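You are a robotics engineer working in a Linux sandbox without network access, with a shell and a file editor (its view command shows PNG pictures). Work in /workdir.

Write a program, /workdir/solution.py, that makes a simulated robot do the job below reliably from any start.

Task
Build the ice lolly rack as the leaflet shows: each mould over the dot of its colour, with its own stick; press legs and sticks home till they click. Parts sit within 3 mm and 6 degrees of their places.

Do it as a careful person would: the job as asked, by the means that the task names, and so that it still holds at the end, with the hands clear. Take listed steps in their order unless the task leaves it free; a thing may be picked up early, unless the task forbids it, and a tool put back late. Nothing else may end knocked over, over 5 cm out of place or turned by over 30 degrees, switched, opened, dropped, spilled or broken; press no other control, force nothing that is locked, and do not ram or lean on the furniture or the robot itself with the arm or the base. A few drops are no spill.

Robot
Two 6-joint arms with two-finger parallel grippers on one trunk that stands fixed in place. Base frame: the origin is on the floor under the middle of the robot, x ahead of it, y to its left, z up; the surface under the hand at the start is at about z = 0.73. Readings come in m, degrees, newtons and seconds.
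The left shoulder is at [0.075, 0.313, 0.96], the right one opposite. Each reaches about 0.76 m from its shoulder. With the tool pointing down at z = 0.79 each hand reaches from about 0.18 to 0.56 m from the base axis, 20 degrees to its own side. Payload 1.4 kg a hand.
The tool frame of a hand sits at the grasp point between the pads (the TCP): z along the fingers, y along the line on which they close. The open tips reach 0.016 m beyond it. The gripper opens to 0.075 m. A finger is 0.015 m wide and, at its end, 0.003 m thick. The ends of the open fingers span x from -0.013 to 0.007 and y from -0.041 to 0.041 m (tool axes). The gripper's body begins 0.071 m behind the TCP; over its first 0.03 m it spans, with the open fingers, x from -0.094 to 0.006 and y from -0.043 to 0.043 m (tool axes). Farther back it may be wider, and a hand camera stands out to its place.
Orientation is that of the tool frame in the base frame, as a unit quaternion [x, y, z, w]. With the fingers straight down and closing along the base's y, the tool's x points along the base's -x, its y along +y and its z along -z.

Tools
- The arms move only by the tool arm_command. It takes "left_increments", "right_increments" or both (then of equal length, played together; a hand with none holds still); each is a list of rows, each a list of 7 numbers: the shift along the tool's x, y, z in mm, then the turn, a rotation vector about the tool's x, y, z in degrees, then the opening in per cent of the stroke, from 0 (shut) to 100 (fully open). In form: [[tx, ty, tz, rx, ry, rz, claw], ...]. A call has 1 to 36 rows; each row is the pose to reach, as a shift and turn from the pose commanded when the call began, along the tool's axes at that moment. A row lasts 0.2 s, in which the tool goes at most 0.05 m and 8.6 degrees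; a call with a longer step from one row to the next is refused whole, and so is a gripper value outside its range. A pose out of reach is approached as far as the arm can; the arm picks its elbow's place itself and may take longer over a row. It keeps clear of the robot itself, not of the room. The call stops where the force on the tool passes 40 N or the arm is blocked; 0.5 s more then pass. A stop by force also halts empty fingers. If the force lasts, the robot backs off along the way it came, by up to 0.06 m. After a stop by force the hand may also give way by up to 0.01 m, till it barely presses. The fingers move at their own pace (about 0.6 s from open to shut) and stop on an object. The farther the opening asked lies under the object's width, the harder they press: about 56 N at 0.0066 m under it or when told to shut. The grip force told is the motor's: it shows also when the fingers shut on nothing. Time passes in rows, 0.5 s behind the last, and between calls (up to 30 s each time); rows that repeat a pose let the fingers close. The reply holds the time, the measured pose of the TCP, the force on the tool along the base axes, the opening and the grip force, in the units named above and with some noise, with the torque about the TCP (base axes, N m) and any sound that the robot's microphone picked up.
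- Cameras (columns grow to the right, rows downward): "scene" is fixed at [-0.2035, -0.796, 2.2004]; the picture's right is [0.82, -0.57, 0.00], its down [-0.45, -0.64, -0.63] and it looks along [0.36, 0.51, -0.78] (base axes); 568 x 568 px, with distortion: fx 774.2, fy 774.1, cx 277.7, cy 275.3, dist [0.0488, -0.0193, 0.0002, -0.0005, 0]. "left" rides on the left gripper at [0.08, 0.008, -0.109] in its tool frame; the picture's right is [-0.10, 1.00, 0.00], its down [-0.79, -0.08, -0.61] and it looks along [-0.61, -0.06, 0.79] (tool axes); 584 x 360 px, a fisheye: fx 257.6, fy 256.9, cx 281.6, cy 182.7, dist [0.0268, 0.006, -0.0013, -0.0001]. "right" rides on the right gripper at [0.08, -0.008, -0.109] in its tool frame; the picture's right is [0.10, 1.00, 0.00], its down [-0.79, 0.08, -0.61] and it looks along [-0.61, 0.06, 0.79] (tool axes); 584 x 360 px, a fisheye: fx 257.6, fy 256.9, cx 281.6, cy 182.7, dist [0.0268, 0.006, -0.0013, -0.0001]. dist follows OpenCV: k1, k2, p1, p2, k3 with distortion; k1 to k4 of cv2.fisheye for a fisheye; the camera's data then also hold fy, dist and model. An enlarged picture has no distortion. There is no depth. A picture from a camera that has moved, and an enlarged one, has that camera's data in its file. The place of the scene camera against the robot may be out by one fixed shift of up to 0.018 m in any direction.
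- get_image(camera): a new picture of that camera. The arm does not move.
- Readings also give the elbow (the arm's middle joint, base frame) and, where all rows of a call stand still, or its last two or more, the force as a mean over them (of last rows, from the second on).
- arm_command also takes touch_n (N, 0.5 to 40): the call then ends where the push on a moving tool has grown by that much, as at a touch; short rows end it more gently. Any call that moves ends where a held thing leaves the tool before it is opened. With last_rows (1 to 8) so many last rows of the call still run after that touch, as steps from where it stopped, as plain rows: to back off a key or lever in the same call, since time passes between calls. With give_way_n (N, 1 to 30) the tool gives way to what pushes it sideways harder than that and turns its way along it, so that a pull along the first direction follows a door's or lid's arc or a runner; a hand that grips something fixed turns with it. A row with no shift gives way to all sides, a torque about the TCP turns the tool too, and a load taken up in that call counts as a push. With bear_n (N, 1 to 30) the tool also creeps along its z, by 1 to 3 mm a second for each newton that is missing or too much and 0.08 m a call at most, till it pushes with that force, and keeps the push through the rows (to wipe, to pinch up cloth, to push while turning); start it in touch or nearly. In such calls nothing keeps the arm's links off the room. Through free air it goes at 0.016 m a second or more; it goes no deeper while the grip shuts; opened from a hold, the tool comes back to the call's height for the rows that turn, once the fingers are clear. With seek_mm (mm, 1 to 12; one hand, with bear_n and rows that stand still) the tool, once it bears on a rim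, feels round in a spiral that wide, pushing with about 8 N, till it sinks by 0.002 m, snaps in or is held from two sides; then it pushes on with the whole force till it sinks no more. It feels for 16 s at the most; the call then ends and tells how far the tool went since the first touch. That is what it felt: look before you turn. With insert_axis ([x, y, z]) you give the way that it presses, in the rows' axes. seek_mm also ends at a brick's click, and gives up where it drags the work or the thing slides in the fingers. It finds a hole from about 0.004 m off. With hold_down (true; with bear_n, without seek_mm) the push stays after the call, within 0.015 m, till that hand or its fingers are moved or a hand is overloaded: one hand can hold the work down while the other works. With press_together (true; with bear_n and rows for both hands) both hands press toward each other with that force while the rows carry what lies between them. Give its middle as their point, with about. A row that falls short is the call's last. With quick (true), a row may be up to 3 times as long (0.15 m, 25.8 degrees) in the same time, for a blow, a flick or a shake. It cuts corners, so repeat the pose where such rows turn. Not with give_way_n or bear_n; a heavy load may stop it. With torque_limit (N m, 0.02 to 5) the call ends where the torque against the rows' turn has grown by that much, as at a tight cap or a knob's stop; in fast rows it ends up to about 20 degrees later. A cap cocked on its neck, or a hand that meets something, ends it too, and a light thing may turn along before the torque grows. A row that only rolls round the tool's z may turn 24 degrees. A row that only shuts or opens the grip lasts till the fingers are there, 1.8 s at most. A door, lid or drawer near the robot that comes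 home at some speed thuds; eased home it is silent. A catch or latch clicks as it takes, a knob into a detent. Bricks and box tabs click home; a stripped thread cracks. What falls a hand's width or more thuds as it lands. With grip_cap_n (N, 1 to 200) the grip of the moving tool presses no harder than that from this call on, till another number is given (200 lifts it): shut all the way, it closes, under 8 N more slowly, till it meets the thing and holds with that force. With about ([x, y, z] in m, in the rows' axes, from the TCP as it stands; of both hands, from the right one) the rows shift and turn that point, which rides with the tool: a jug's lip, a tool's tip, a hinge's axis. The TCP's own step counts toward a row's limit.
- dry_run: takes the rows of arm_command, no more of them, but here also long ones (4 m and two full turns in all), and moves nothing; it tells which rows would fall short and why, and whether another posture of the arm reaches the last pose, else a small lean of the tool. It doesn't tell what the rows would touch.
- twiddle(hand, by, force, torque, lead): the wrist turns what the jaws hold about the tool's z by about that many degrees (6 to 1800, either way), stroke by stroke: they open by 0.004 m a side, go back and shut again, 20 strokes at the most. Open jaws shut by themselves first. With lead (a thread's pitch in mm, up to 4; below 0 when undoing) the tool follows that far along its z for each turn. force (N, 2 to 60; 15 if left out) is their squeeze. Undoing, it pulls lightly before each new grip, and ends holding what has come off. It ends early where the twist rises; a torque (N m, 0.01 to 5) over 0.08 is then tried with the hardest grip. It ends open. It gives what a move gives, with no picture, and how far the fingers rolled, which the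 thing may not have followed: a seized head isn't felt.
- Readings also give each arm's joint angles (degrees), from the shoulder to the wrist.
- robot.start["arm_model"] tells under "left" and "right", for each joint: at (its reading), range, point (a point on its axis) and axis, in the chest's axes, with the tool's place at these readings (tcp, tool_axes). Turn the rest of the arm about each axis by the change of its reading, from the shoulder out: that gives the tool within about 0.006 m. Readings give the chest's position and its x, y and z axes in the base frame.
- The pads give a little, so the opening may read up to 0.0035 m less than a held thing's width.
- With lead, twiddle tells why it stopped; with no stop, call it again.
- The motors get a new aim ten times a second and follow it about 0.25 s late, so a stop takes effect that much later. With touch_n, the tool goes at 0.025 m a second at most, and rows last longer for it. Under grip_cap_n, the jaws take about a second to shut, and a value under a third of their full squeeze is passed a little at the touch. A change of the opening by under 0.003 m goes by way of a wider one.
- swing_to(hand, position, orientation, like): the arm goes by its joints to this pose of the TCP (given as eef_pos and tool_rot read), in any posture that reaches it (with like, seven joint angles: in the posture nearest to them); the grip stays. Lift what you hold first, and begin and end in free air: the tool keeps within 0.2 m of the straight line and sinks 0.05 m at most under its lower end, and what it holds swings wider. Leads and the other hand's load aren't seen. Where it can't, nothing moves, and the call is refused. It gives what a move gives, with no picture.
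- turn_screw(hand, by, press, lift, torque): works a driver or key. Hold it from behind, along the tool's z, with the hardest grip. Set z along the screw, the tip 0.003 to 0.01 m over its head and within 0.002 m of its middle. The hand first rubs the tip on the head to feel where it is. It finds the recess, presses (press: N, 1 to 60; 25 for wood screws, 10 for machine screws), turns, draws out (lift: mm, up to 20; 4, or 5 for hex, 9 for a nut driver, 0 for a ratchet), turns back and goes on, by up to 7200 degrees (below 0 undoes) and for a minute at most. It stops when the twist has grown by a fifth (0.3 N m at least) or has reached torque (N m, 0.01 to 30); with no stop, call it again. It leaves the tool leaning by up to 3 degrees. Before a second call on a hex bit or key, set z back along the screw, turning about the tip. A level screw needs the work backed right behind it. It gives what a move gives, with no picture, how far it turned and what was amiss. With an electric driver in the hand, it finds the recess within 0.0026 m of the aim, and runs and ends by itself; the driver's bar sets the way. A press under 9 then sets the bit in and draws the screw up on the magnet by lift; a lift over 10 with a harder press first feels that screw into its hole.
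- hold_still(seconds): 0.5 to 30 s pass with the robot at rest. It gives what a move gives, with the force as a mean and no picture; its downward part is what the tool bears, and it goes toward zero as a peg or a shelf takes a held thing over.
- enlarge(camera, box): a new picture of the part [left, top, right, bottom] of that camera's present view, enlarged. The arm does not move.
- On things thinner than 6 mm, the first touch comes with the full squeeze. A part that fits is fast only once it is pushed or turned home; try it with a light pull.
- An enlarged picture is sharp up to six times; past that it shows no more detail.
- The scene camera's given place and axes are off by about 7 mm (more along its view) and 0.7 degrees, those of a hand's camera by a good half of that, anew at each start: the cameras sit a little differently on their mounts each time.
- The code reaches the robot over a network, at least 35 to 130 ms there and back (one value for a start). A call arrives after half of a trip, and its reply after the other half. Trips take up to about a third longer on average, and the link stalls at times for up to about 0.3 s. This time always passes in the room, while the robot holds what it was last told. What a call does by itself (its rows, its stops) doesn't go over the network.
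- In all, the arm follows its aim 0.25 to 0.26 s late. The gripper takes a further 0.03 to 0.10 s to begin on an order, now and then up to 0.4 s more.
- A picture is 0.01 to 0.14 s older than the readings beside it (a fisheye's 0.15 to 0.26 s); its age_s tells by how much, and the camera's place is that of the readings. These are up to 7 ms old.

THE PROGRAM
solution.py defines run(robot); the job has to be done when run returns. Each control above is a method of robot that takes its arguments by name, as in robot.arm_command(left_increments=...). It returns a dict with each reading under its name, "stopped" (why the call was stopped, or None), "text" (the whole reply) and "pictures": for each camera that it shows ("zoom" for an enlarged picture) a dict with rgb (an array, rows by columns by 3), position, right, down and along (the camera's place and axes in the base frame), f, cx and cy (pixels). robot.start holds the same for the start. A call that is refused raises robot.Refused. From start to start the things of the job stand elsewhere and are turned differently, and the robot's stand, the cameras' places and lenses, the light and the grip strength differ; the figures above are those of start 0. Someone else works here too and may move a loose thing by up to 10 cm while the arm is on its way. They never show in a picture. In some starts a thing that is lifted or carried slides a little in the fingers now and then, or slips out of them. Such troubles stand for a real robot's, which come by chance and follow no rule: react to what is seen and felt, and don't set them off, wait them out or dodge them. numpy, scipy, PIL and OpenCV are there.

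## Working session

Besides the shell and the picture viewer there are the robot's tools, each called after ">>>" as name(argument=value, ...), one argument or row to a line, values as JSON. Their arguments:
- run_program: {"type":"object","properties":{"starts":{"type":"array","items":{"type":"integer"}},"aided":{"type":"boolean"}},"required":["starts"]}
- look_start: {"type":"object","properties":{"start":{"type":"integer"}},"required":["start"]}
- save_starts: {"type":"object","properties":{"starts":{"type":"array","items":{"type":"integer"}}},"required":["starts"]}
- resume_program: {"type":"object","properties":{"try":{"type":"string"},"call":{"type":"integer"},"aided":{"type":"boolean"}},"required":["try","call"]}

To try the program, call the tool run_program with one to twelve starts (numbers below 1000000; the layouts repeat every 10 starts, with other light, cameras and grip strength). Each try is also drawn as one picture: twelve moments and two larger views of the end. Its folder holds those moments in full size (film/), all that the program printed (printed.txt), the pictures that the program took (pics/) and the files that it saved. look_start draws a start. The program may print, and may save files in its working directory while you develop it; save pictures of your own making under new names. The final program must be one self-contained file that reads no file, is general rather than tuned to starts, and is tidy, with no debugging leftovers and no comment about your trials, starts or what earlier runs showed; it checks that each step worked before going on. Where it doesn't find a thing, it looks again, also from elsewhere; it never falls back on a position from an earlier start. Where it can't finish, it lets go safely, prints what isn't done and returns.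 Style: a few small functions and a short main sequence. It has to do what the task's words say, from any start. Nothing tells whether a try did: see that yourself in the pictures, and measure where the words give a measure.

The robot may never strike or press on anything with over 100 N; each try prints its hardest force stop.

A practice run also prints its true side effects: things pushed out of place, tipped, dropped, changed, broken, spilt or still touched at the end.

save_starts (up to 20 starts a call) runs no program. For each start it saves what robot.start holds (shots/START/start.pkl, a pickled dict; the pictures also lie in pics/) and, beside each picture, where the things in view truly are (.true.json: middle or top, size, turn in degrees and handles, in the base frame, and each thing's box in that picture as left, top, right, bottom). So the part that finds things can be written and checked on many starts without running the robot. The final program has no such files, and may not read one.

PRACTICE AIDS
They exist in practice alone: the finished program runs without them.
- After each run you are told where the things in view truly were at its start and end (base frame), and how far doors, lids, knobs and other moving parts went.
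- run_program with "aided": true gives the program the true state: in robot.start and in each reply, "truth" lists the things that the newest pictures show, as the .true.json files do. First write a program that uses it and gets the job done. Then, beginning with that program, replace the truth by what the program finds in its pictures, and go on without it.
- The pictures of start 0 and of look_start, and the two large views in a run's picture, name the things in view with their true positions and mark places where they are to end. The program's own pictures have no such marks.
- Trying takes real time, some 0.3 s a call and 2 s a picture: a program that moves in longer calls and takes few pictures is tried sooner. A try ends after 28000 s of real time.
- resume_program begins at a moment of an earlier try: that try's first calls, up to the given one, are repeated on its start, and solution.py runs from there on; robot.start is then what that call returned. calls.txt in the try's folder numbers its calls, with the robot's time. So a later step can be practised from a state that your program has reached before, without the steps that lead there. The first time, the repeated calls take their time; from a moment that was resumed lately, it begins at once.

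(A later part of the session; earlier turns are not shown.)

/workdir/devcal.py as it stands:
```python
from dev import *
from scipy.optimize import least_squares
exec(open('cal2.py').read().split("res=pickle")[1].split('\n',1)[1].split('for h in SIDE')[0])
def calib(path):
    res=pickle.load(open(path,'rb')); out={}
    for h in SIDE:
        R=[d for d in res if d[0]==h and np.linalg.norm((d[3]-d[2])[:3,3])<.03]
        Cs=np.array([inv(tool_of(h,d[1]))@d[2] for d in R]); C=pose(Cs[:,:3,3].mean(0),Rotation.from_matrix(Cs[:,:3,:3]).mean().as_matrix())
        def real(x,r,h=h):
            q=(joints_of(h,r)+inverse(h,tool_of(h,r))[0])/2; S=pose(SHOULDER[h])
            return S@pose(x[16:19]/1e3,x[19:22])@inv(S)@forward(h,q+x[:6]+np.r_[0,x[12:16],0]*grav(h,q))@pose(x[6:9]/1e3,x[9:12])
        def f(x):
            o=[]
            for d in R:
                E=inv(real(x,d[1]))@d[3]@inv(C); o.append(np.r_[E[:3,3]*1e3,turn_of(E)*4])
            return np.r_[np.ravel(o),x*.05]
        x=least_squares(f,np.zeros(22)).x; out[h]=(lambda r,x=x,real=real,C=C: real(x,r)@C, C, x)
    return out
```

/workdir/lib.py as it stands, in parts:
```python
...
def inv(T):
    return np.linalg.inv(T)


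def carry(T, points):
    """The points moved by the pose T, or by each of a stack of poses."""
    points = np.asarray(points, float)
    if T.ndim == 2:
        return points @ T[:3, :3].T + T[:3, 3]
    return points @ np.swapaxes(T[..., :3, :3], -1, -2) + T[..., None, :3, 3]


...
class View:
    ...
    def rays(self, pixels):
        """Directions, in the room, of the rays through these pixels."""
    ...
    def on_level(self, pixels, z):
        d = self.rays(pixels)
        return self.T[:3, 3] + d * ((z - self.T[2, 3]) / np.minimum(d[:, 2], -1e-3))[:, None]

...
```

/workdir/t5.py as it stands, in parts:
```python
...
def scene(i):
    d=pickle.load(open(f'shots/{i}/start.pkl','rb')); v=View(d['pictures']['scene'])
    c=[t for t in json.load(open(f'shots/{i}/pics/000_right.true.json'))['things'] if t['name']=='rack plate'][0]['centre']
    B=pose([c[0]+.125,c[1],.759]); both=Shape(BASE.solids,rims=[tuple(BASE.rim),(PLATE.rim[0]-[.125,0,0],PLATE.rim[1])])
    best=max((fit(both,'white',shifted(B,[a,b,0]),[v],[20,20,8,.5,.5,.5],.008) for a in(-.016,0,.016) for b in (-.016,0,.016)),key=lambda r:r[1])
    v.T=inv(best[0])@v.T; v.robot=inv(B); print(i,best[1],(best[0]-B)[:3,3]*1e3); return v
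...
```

View /workdir/v/a.png

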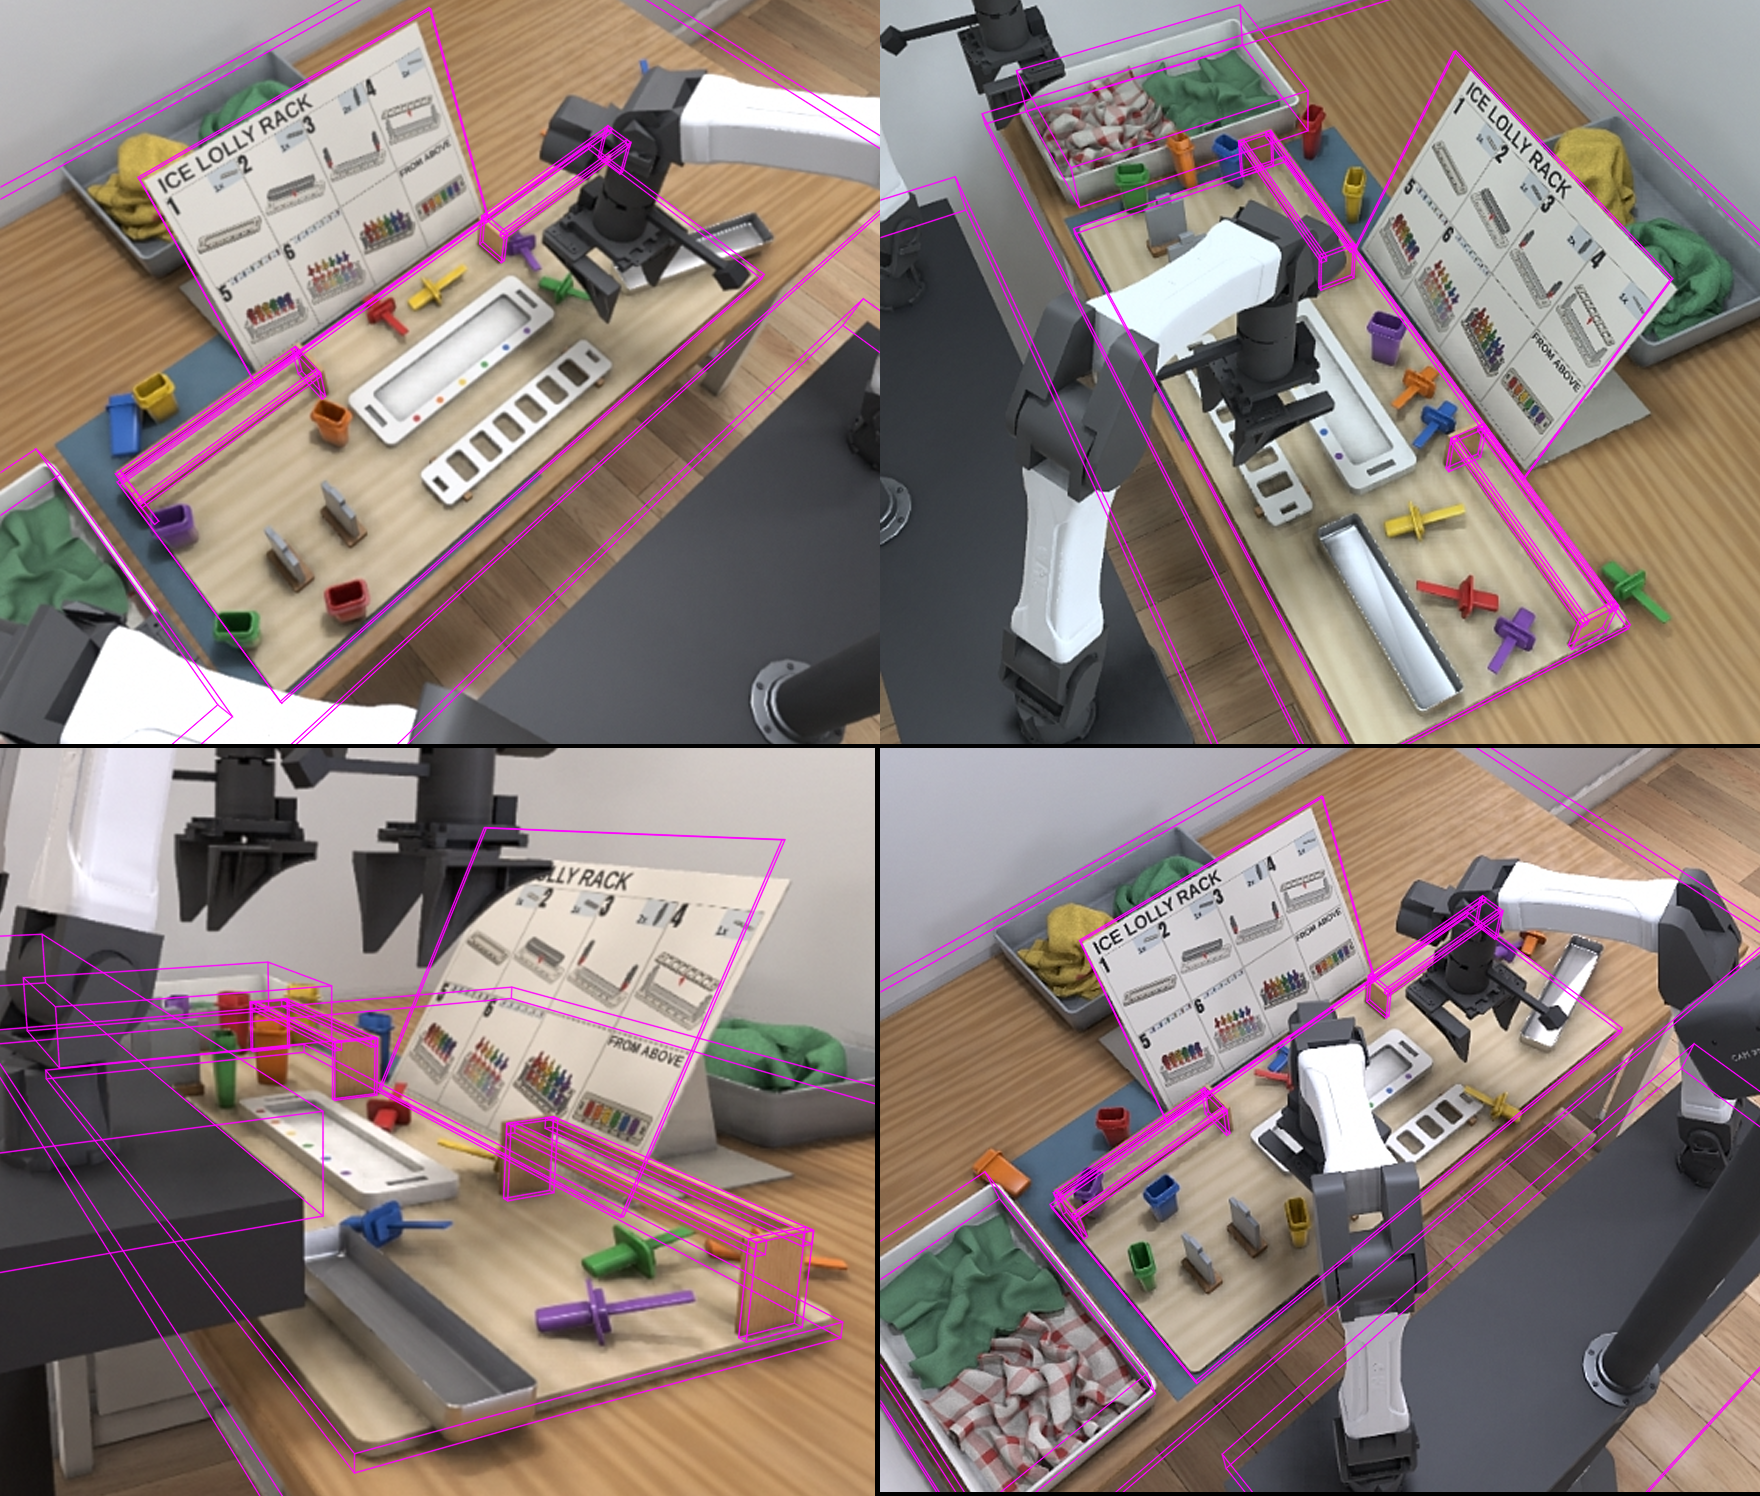

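```bash
cd /workdir; cat > t7.py <<'E'
from t5 import *
S={1:(0,0,1.55,0,60),4:(880,0,1.55,0,50),9:(0,748,1.87,100,100),8:(880,748,1.55,0,60)}; V={i:scene(i) for i in S}
def tri(name,obs,robot=False):
    A=np.zeros((3,3));b=np.zeros(3);L=[]
    for i,p in obs.items():
        ox,oy,s,cx,cy=S[i]; d=V[i].rays([((p[0]-ox+.5)/s-.5+cx,(p[1]-oy+.5)/s-.5+cy)])[0]; o=V[i].T[:3,3]
        if robot: R=inv(V[i].robot); o=carry(R,o)
        M=np.eye(3)-np.outer(d,d); A+=M; b+=M@o; L.append((M,o))
    x=np.linalg.solve(A,b); print(name,x*1e3,[round(np.linalg.norm(M@(x-o))*1e3,1) for M,o in L])
tri('leaf TR',{1:(416,24),4:(1677,287),9:(790,879),8:(1311,809)})
tri('leaf TL',{1:(141,172),4:(1468,68),8:(1080,940)})
tri('leaf BR',{4:(1521,471),9:(637,1190)})
tri('leaf foot',{4:(1648,412),9:(792,1170)})
tri('stand R',{9:(303,1197),1:(868,323),8:(1690,1060)},True)
tri('stand L',{4:(946,198),8:(1255,1478)},True)
tri('bin far',{4:(1303,108),8:(997,1185),1:(42,465)})
tri('bin near',{4:(1068,178),8:(1157,1388)})
tri('bin2',{4:(1760,335),9:(790,1085)})
print(V[9].on_level([((303+.5)/1.87+99.5,(1305-748+.5)/1.87+99.5)],.05),V[9].T[:3,3],V[9].rays([((303+.5)/1.87+99.5,(1305-748+.5)/1.87+99.5)]))
print(V[1].on_level([(520/1.55,20/1.55+60),(760/1.55,230/1.55+60),(560/1.55,480/1.55+60)],-.029)*1e3,V[8].on_level([((1500-880)/1.55,(760-748)/1.55+60),((1690-880)/1.55,(885-748)/1.55+60)],-.029)*1e3)
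E
python3 t7.py
```

```text
1 0.9830383480825958 [-5.93 10.19 -8.44]
4 0.5427728613569321 [ -0.67   0.21 -11.21]
9 0.35176991150442477 [  5.84 -15.68   3.71]
8 0.4889380530973451 [ -5.   -13.2    5.34]
leaf TR [ 311.33 -208.95  237.57] [np.float64(1.2), np.float64(2.6), np.float64(0.7), np.float64(1.7)]
leaf TL [311.63 209.23 247.53] [np.float64(4.9), np.float64(4.8), np.float64(1.5)]
leaf BR [ 155.07 -222.64   -2.59] [np.float64(7.9), np.float64(7.9)]
leaf foot [ 349.5  -209.76  -18.35] [np.float64(0.6), np.float64(0.6)]
stand R [ 166.58 -428.07  857.79] [np.float64(2.4), np.float64(7.8), np.float64(9.4)]
stand L [150.77 407.08 877.32] [np.float64(9.3), np.float64(9.3)]
bin far [207.32 480.72  18.64] [np.float64(1.4), np.float64(5.7), np.float64(6.7)]
bin near [-176.5   479.83   29.51] [np.float64(4.8), np.float64(4.8)]
bin2 [ 458.01 -174.56   46.28] [np.float64(55.6), np.float64(55.6)]
[[-0.2  -0.4   0.05]] [-0.4  -0.86  0.3 ] [[ 0.35  0.82 -0.45]]
[[ 443.7  -567.11  -29.  ]
 [-134.51 -502.52  -29.  ]
 [-214.42   11.86  -29.  ]] [[ 398.6  -784.85  -29.  ]
 [ -62.28 -782.32  -29.  ]]
```

```bash
cd /workdir; ls; ls src exp runs; cat build.sh; wc -l src/*.py; cat src/a_geom.py src/b_view.py
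```

```text
__pycache__
build.sh
cal1.py
cal2.py
cal3.py
dev.py
devcal.py
exp
lib.py
mont.py
pics
runs
shapefit.py
shots
solution.py
src
start0
t1.py
t2.py
t3.py
t4.py
t5.py
t6.py
t7.py
v
exp:
e1.py
e2.py

runs:
002_start1
003_start1
004_start6
005_start9

src:
a_geom.py
b_view.py
c_shape.py
d_model.py
e_fit.py
#!/bin/bash
# usage: build.sh main_file  -> solution.py
cd /workdir; cat src/[a-y]_*.py > lib.py; cat lib.py "$1" > solution.py; python3 -m py_compile solution.py
  126 src/a_geom.py
   80 src/b_view.py
   89 src/c_shape.py
   25 src/d_model.py
   82 src/e_fit.py
  402 total
import cv2
import numpy as np
from scipy.spatial import ConvexHull
from scipy.spatial.transform import Rotation

# ---------------------------------------------------------------- poses

X, Y, Z = np.eye(3)


def unit(v):
    return v / np.maximum(np.linalg.norm(v, axis=-1, keepdims=True), 1e-12)


def pose(shift=(0, 0, 0), turn=(0, 0, 0)):
    """A 4x4 pose from a shift and a rotation (a matrix, or a rotation vector in degrees)."""
    T = np.eye(4)
    turn = np.asarray(turn, float)
    T[:3, :3] = turn if turn.ndim == 2 else cv2.Rodrigues(np.radians(turn))[0]
    T[:3, 3] = shift
    return T


def inv(T):
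    return np.linalg.inv(T)


def carry(T, points):
    """The points moved by the pose T, or by each of a stack of poses."""
    points = np.asarray(points, float)
    if T.ndim == 2:
        return points @ T[:3, :3].T + T[:3, 3]
    return points @ np.swapaxes(T[..., :3, :3], -1, -2) + T[..., None, :3, 3]


def turn_of(T):
    """The rotation vector of a pose, in degrees."""
    return Rotation.from_matrix(T[..., :3, :3]).as_rotvec(degrees=True)


def shifted(T, by):
    """The pose T shifted along the room's axes."""
    T = T.copy()
    T[..., :3, 3] += by
    return T


def gap(A, B):
    """Distance and angle between two poses."""
    D = inv(A) @ B
    return np.linalg.norm(D[:3, 3]), np.linalg.norm(turn_of(D))


def between(A, B, share):
    D = inv(A) @ B
    return A @ pose(D[:3, 3] * share, turn_of(D) * share)


def spin(axis, degrees):
    """Poses that turn about the x, y or z axis (0, 1, 2)."""
    a = np.radians(np.asarray(degrees, float))
    T = np.broadcast_to(np.eye(4), a.shape + (4, 4)).copy()
    i, j = (axis + 1) % 3, (axis + 2) % 3
    T[..., i, i] = T[..., j, j] = np.cos(a)
    T[..., j, i] = np.sin(a)
    T[..., i, j] = -np.sin(a)
    return T


# ---------------------------------------------------------------- the arms

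SIDE = {"left": 1, "right": -1}
SHOULDER = {hand: np.array([0.06, 0.3 * side, 0.96]) for hand, side in SIDE.items()}
JOINT_MIN = np.array([-148, -88, 2, -88, -88, -118.0])
JOINT_MAX = np.array([148, 118, 175, 88, 88, 118.0])
UPPER_ARM, FOREARM, WRIST = 0.264, np.array([0.245, 0, 0.06]), 0.074
WRIST_TO_TCP = np.array([0.044, 0, 0.1663])
POINTING_DOWN = np.diag([-1.0, 1, -1, 1])


def joints_of(hand, reply):
    """The six joint angles, with the same signs for both arms."""
    a, s = reply[hand + "_joint angles"], -SIDE[hand]
    return np.array([s * a[0], a[1], a[3], a[4], s * (a[5] - 90), s * a[6]])


def link_frames(hand, q):
    """The frames of the six joints and of the tool."""
    q = np.asarray(q, float)
    f1 = pose(SHOULDER[hand]) @ spin(2, q[..., 0])
    f2 = f1 @ pose((0.02, 0, 0)) @ spin(1, q[..., 1])
    f3 = f2 @ pose((0, 0, UPPER_ARM)) @ spin(1, q[..., 2] - 90)
    f4 = f3 @ pose(FOREARM) @ spin(1, q[..., 3] - 90)
    f5 = f4 @ pose((0, 0, -WRIST)) @ spin(0, -q[..., 4])
    f6 = f5 @ POINTING_DOWN @ spin(2, q[..., 5])
    return f1, f2, f3, f4, f5, f6, f6 @ pose(WRIST_TO_TCP)


def forward(hand, q):
    return link_frames(hand, q)[-1]


def inverse(hand, T):
    """The joint angles for tool poses, and the degrees they keep from their ends (under 0: no reach)."""
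    w = T[..., :3, 3] - T[..., :3, :3] @ WRIST_TO_TCP - SHOULDER[hand]
    q1 = np.degrees(np.arctan2(w[..., 1], w[..., 0]))
    M = spin(2, -q1) @ T
    q5 = -np.degrees(np.arcsin(np.clip(M[..., 1, 2], -1, 1)))
    pitch = np.arctan2(-M[..., 0, 2], -M[..., 2, 2])
    N = POINTING_DOWN @ spin(0, q5) @ spin(1, -np.degrees(pitch)) @ M
    q6 = np.degrees(np.arctan2(N[..., 1, 0], N[..., 0, 0]))
    r = np.hypot(w[..., 0], w[..., 1]) - 0.02 + WRIST * np.sin(pitch)
    h = w[..., 2] + WRIST * np.cos(pitch)
    fore = np.linalg.norm(FOREARM)
    c = (r * r + h * h - UPPER_ARM ** 2 - fore ** 2) / (2 * UPPER_ARM * fore)
    bend = np.arccos(np.clip(c, -1, 1))
    q2 = np.degrees(np.arctan2(r, h) - np.arctan2(fore * np.sin(bend), UPPER_ARM + fore * np.cos(bend)))
    q3 = np.degrees(bend + np.arctan2(FOREARM[2], FOREARM[0]))
    q4 = (np.degrees(pitch) - q2 - q3) % 360 - 180
    q = np.stack([q1, q2, q3, q4, q5, q6], -1)
    room = np.minimum(q - JOINT_MIN, JOINT_MAX - q).min(-1)
    return q, np.where(c < 1, np.minimum(room, np.degrees(bend) - 10), -10 - 100 * (c - 1))


def tool_of(hand, reply):
    return pose(reply[hand + "_eef_pos"], Rotation.from_quat(reply[hand + "_tool_rot"]).as_matrix())


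# ---------------------------------------------------------------- pictures

class View:
    """A picture with its lens and the pose of its camera."""

    def __init__(self, picture):
        self.rgb = picture["rgb"]
        self.size = np.array(self.rgb.shape[1::-1])
        self.f = np.array([picture["f"], picture.get("fy", picture["f"])])
        self.centre = np.array([picture["cx"], picture["cy"]])
        self.model, self.dist = picture.get("model"), picture.get("dist")
        u, _, vt = np.linalg.svd(np.array([picture[k] for k in ("right", "down", "along")]).T)
        self.T = pose(picture["position"], u @ vt)
        self.smooth = cv2.GaussianBlur(self.rgb.astype(np.float32), (0, 0), 0.8)
        self.blockers, self.maps = [], {}

    def lens(self, p):
        """Pixels of points given in the camera's frame."""
        k = self.dist
        if self.model == "fisheye":
            r = np.maximum(np.hypot(p[..., 0], p[..., 1]), 1e-9)
            t = np.minimum(np.arctan2(r, p[..., 2]), 1.7)
            s = t * t
            xy = p[..., :2] * (t * (1 + s * (k[0] + s * (k[1] + s * (k[2] + s * k[3])))) / r)[..., None]
        else:
            xy = p[..., :2] / np.maximum(p[..., 2:], 1e-4)
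            if self.model:
                s = np.minimum((xy * xy).sum(-1, keepdims=True), 3)
                mix = xy @ np.array([k[3], k[2]])
                xy = xy * (1 + s * (k[0] + s * (k[1] + s * k[4])) + 2 * mix[..., None]) + s * np.array([k[3], k[2]])
        return xy * self.f + self.centre

    def pixels(self, points):
        return self.lens(carry(inv(self.T), points))

    def rays(self, pixels):
        """Directions, in the room, of the rays through these pixels."""
        K = np.array([[self.f[0], 0, self.centre[0]], [0, self.f[1], self.centre[1]], [0, 0, 1]])
        pixels = np.asarray(pixels, float).reshape(-1, 1, 2)
        if self.model == "fisheye":
            xy = cv2.fisheye.undistortPoints(pixels, K, np.array(self.dist))
        else:
            xy = cv2.undistortPoints(pixels, K, np.array(self.dist) if self.model else None)
        return unit(np.c_[xy[:, 0], np.ones(len(xy))]) @ self.T[:3, :3].T

    def on_level(self, pixels, z):
        d = self.rays(pixels)
        return self.T[:3, 3] + d * ((z - self.T[2, 3]) / np.minimum(d[:, 2], -1e-3))[:, None]

    def inside(self, pixels, border=2):
        return ((pixels >= border) & (pixels <= self.size - 1 - border)).all(-1)

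    def likeness(self, look):
        """How much each pixel looks like that colour or material, from 0 to 1."""
        if look not in self.maps:
            self.maps[look] = likeness(self.smooth, look).astype(np.float32)
        return self.maps[look]


def ramp(value, low, high):
    return ((value - low) / (high - low)).clip(0, 1)


def likeness(rgb, look):
    hue, saturation, value = cv2.split(cv2.cvtColor(rgb / 255, cv2.COLOR_RGB2HSV))
    if look == "white":
        return rgb.min(2) / 255
    if look == "dark":
        return ramp(value, 0.6, 0.25) * ramp(saturation, 0.45, 0.2)
    if look in ("grey", "steel"):
        return ramp((rgb[..., 2] + 5) / (rgb[..., 0] + 5), 0.75, 0.95) * ramp(saturation, 0.5, 0.3)
    middle, width, dull, vivid = COLOURS[look]
    off = np.abs((hue - middle + 180) % 360 - 180)
    return ramp(off, 1.5 * width, width) * ramp(saturation, dull, vivid) * ramp(value, 0.04, 0.1)


COLOURS = {"red": (356, 9, 0.35, 0.6), "orange": (22, 8, 0.5, 0.8), "yellow": (48, 8, 0.45, 0.7),
           "green": (118, 28, 0.15, 0.4), "blue": (218, 15, 0.35, 0.6), "purple": (280, 20, 0.2, 0.45)}
```

```bash
cd /workdir; cat src/c_shape.py src/d_model.py src/e_fit.py; cat dev.py
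```

```text
# ---------------------------------------------------------------- shapes (sizes in mm, frames in m)

def ring(size, radius, z, at=(0, 0), like=None):
    """Points round a level rectangle with round corners, and their outward directions."""
    counts = [max(2, int((s - 2 * radius) / (2.0 if s < 100 else 4.0))) for s in like or size]
    points, outward = [], []
    for k in range(4):
        out, along = np.rint(spin(2, 90 * k)[:3, :2].T)
        reach, half, n = size[k % 2] / 2, size[1 - k % 2] / 2 - radius, counts[1 - k % 2]
        for s in (np.arange(n) + 0.5) / n * 2 - 1:
            points.append(out * reach + along * half * s)
            outward.append(out)
        for a in np.radians([0, 22.5, 45, 67.5, 90]):
            outward.append(out * np.cos(a) + along * np.sin(a))
            points.append(out * (reach - radius) + along * half + outward[-1] * radius)
    return (np.array(points) + (*at, z)) / 1000, np.array(outward)


class Block:
    """A convex solid between two level rectangles with round corners."""

    def __init__(self, z0, z1, size, top=None, radius=0.5, at=(0, 0)):
        self.low, self.out = ring(size, radius, z0, at)
        self.high = ring(top or size, radius, z1, at, like=size)[0]
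        self.along = np.cross(Z, self.out)
        self.side = unit(np.cross(self.along, self.high - self.low))
        keep = np.unique(self.out.round(3), axis=0, return_index=True)[1]
        self.normals = np.vstack([self.side[keep], Z, -Z])
        self.offsets = np.r_[(self.side * self.low).sum(1)[keep], z1 / 1000, -z0 / 1000]
        self.corners = np.vstack([self.low, self.high])

    def edges(self, eye):
        """Points on the outline seen from the eye, with the outline's direction and its outward side."""
        facing = ((eye - self.low) * self.side).sum(1) > 0
        found = []
        for rim, up in ((self.high, Z), (self.low, -Z)):
            lid = (eye - rim[0]) @ up > 0
            pick = facing != lid
            found.append((rim[pick], self.along[pick], self.side[pick] + up))
        length = self.high[0, 2] - self.low[0, 2]
        share = (np.arange(int(length / 0.002)) + 0.5)[:, None] / max(1, int(length / 0.002))
        for i in np.flatnonzero(facing != np.roll(facing, 1)):
            line = self.high[i] - self.low[i]
            found.append((self.low[i] + share * line, share * 0 + unit(line), share * 0 + self.side[i] + self.side[i - 1]))
        return [np.vstack(column) for column in zip(*found)]


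class Hull:
    """The convex solid round some points."""

    def __init__(self, corners):
        self.corners = np.asarray(corners, float) / 1000
        planes = np.unique(ConvexHull(self.corners).equations.round(6), axis=0)
        self.normals, self.offsets = planes[:, :3], -planes[:, 3]


def crossed(solid, eye, points, grow=0.0, beyond=1.0):
    """Which of the lines from the eye to the points (or so many times as far) pass through the solid."""
    start = (solid.offsets + grow - solid.normals @ eye)[:, None]
    rate = solid.normals @ (points - eye).T
    t = start / np.where(np.abs(rate) < 1e-12, 1e-12, rate)
    return np.where(rate < 0, t, 0).max(0) < np.minimum(np.where(rate >= 0, t, beyond).min(0), beyond)


class Shape:
    """A part: its solids, the way it shows in a picture, and the rims of its top face if these are what shows."""

    def __init__(self, solids, rims=(), holes=()):
        self.solids = solids
        self.corners = np.vstack([s.corners for s in solids])
        lines = [(p, n) for p, n in rims] + [(p, -n) for p, n in holes]
        self.rim = [np.vstack(column) for column in zip(*lines)]

    def edges(self, eye):
        if self.rim:
            points, out = self.rim
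            keep = eye[2] - points[:, 2] > 0.12 * np.linalg.norm(eye - points, axis=1)
            return points[keep], np.cross(Z, out[keep]), out[keep]
        found = []
        for solid in self.solids:
            points, along, out = solid.edges(eye)
            free = np.ones(len(points), bool)
            for other in self.solids:
                if other is not solid:
                    free &= ~crossed(other, eye, points, 0.0003, 9)
            found.append((points[free], along[free], out[free]))
        return [np.vstack(column) for column in zip(*found)]


def box(x, y, z):
    return Hull([(a, b, c) for a in x for b in y for c in z])


HOLE_Y = [100, 60, 20, -20, -60, -100]
DOT_X, SLOT_Y = -37.7, 137

# The base's frame lies in the middle of its top face, with x across it and the dots on the side of -x.
BASE = Shape([Block(-18, 0, (91.7, 303.6), radius=12.5)],
             rims=[ring((91.7, 303.6), 12.5, 0)],
             holes=[ring((58.4, 242.3), 7.7, 0)] + [ring((37, 9.1), 1, 0, (0, y)) for y in (SLOT_Y, -SLOT_Y)]
             + [ring((9.6, 9.6), 4.8, 0, (DOT_X, y)) for y in HOLE_Y])
PLATE = Shape([Block(-6, 0, (56, 298), radius=8.5)],
              rims=[ring((56, 298), 8.5, 0)],
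              holes=[ring((40.7, 25.1), 5, 0, (0, y)) for y in HOLE_Y]
              + [ring((21.3, 9.7), 1, 0, (0, y)) for y in (SLOT_Y, -SLOT_Y)])
PAN = Shape([Block(0, 23, (56, 240), radius=7)])
LEG = Shape([Block(-14, 0, (36, 8)), Block(0, 72, (56, 8)), Block(72, 82, (20, 8))])
MOULD = Shape([Block(-65, -63, (32, 16), (34, 18), radius=6), Block(-63, 0, (34, 18), (40, 23.6), radius=6.5),
               Block(0, 2.4, (48, 30), radius=7), Block(2.4, 15, (39.8, 23.9), radius=6)])
STICK = Shape([Block(-58, -5.8, (11.9, 2.6), radius=0.8), Block(-5.8, 0, (33, 17), radius=4),
               Block(0, 2.8, (46, 28), radius=7), Block(2.8, 36.3, (20, 9.6), radius=4),
               Block(36.3, 37.8, (20, 9.6), (18, 7.6), radius=3.5)])


# ---------------------------------------------------------------- fitting shapes to pictures

def sample(image, pixels):
    pixels = pixels.astype(np.float32)
    return cv2.remap(image, pixels[..., 0], pixels[..., 1], cv2.INTER_LINEAR, borderMode=cv2.BORDER_REPLICATE)


def hidden(blockers, eye, points, grow=0.0015):
    """Which points lie behind one of the blockers, a list of (pose, shape)."""
    behind = np.zeros(len(points), bool)
    for T, shape in blockers:
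        back = inv(T)
        local_eye, local = carry(back, eye), carry(back, points)
        for solid in shape.solids:
            behind |= crossed(solid, local_eye, local, grow)
    return behind


def outline(view, shape, T):
    """The shape's edge points that this picture can show: in the room, in pixels, and their outward normals."""
    eye = view.T[:3, 3]
    points, along, out = shape.edges(carry(inv(T), eye))
    points = carry(T, points)
    keep = view.inside(view.pixels(points), 4)
    keep[keep] = ~hidden([b for b in view.blockers if b[1] is not shape or gap(b[0], T)[0] > 0.03], eye, points[keep])
    points, along, out = points[keep], along[keep] @ T[:3, :3].T, out[keep] @ T[:3, :3].T
    pixels = view.pixels(points)
    normal = unit(view.pixels(points + 1e-4 * along) - pixels)[:, ::-1] * (1, -1)
    normal *= np.sign(((view.pixels(points + 1e-4 * out) - pixels) * normal).sum(1, keepdims=True))
    return points, pixels, normal


def nearest_edges(view, look, pixels, normal, reach):
    """How far along each normal the picture has an edge with that look on its inner side, and if it has one."""
    steps = np.arange(-reach - 2, reach + 3)
    line = pixels[:, None] + steps[:, None] * normal[:, None]
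    rgb, like = sample(view.smooth, line), sample(view.likeness(look), line)
    slope = np.linalg.norm(rgb[:, 3:-1] - rgb[:, 1:-3], axis=2)
    drop = (like[:, :-4] - like[:, 4:]).clip(0) + (0.2 if look == "steel" else 0)
    score = np.sqrt(slope) * drop * np.exp(-0.7 * (steps[2:-2] / reach) ** 2)
    peak = (slope[:, 1:-1] >= slope[:, :-2]) & (slope[:, 1:-1] > slope[:, 2:])
    k, i = np.argmax(score[:, 1:-1] * peak, 1) + 1, np.arange(len(pixels))
    before, top, after = slope[i, k - 1], slope[i, k], slope[i, k + 1]
    offset = k - reach + 0.5 * (after - before) / np.maximum(2 * top - before - after, 1e-3)
    return offset, peak[i, k - 1] & (top > 5) & (drop[i, k] > 0.08)


def fit(shape, look, T, views, spread, reach=0.006):
    """Move the pose T till the shape's outline lies on the edges in the pictures.

    spread is how far it may be off: mm and degrees along and about its own axes, or an information matrix.
    Returns the pose, the share of the outline that was found, and the information matrix of the pictures.
    """
    prior = np.diag(1 / np.square(spread, dtype=float)) if np.ndim(spread) == 1 else spread
    start, nudges = T, [pose(e[:3] / 1000, e[3:]) for e in 0.01 * np.eye(6)]
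    for width in (reach, reach, reach / 2, reach / 2, reach / 4, reach / 4, 0, 0):
        rows, seen, met = [], 0, 0
        for view in views:
            points, pixels, normal = outline(view, shape, T)
            if len(points) < 10:
                continue
            scale = view.f[0] / np.linalg.norm(points.mean(0) - view.T[:3, 3])
            span = int(np.clip(max(width, 0.0008) * scale, 3, 60))
            offset, found = nearest_edges(view, look, pixels, normal, span)
            moved = carry(T @ np.array(nudges) @ inv(T), points)
            slope = ((view.pixels(moved) - pixels) * normal).sum(2).T / 0.01
            rows.append(np.c_[slope, offset, np.full(len(offset), max(span / 4, 0.6))][found])
            seen += len(points)
            met += (found & (np.abs(offset) < max(1.0, 0.0005 * scale))).sum()
        if not rows or sum(map(len, rows)) < 10:
            return start, 0.0, np.zeros((6, 6))
        J, miss, noise = np.split(np.vstack(rows), [6, 7], axis=1)
        D = inv(start) @ T
        drift, step = np.r_[D[:3, 3] * 1000, turn_of(D)], np.zeros(6)
        for _ in range(5):
            weight = 0.15 / (noise ** 2 + (miss - J @ step[:, None]) ** 2)
            information = J.T @ (J * weight)
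            step = np.linalg.solve(information + prior, (J * weight * miss).sum(0) - prior @ drift)
        T = T @ pose(step[:3] / 1000, step[3:])
    return T, met / seen, information
from lib import *
import json, pickle, glob, os, sys
from PIL import Image
np.set_printoptions(precision=2,suppress=True,linewidth=170)
def loadpic(p):
    d=json.load(open(p[:-4]+'.json')); d['rgb']=np.array(Image.open(p).convert('RGB')); return d
def save(p,a): Image.fromarray(np.ascontiguousarray(a).astype(np.uint8)).save(p)
def rect(v,O,u,w,ur,wr,s=4,grid=10):
    """plane O + a*u + b*w ; a to the right, b up; ranges in mm"""
    a=np.arange(ur[0]*s,ur[1]*s)/s; b=np.arange(wr[1]*s,wr[0]*s,-1)/s
    P=np.array(O)+a[None,:,None]*np.array(u)/1e3+b[:,None,None]*np.array(w)/1e3
    px=v.pixels(P).astype(np.float32); im=cv2.remap(v.rgb,px[...,0],px[...,1],cv2.INTER_CUBIC)
    if grid:
        o=im.copy()
        for g in range(-1000,1000,grid):
            x=int((g-ur[0])*s); y=int((wr[1]-g)*s)
            cv2.line(o,(x,0),(x,9999),(0,0,255),1); cv2.line(o,(0,y),(9999,y),(0,0,255),1)
        im=cv2.addWeighted(im,.78,o,.22,0)
        for g in range(-1000,1000,grid*2):
            x=int((g-ur[0])*s); y=int((wr[1]-g)*s)
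            cv2.putText(im,str(g),(x+1,10),0,.35,(255,0,0)); cv2.putText(im,str(g),(1,y-1),0,.35,(255,0,0))
    return im
def tile(ims,cols):
    h=max(i.shape[0] for i in ims); w=max(i.shape[1] for i in ims); rows=-(-len(ims)//cols)
    o=np.zeros((h*rows,w*cols,3),np.uint8)
    for k,i in enumerate(ims): o[k//cols*h:k//cols*h+i.shape[0],k%cols*w:k%cols*w+i.shape[1]]=i
    return o
def draw(v,items,scale=1,col=(255,0,255)):
    im=cv2.resize(v.rgb,None,fx=scale,fy=scale,interpolation=cv2.INTER_CUBIC)
    for T,shape in items:
        _,px,n=outline(v,shape,T)
        for p in (px+.5)*scale-.5: cv2.circle(im,tuple(np.rint(p*16).astype(int)),12,col,-1,cv2.LINE_AA,4)
    return im
```

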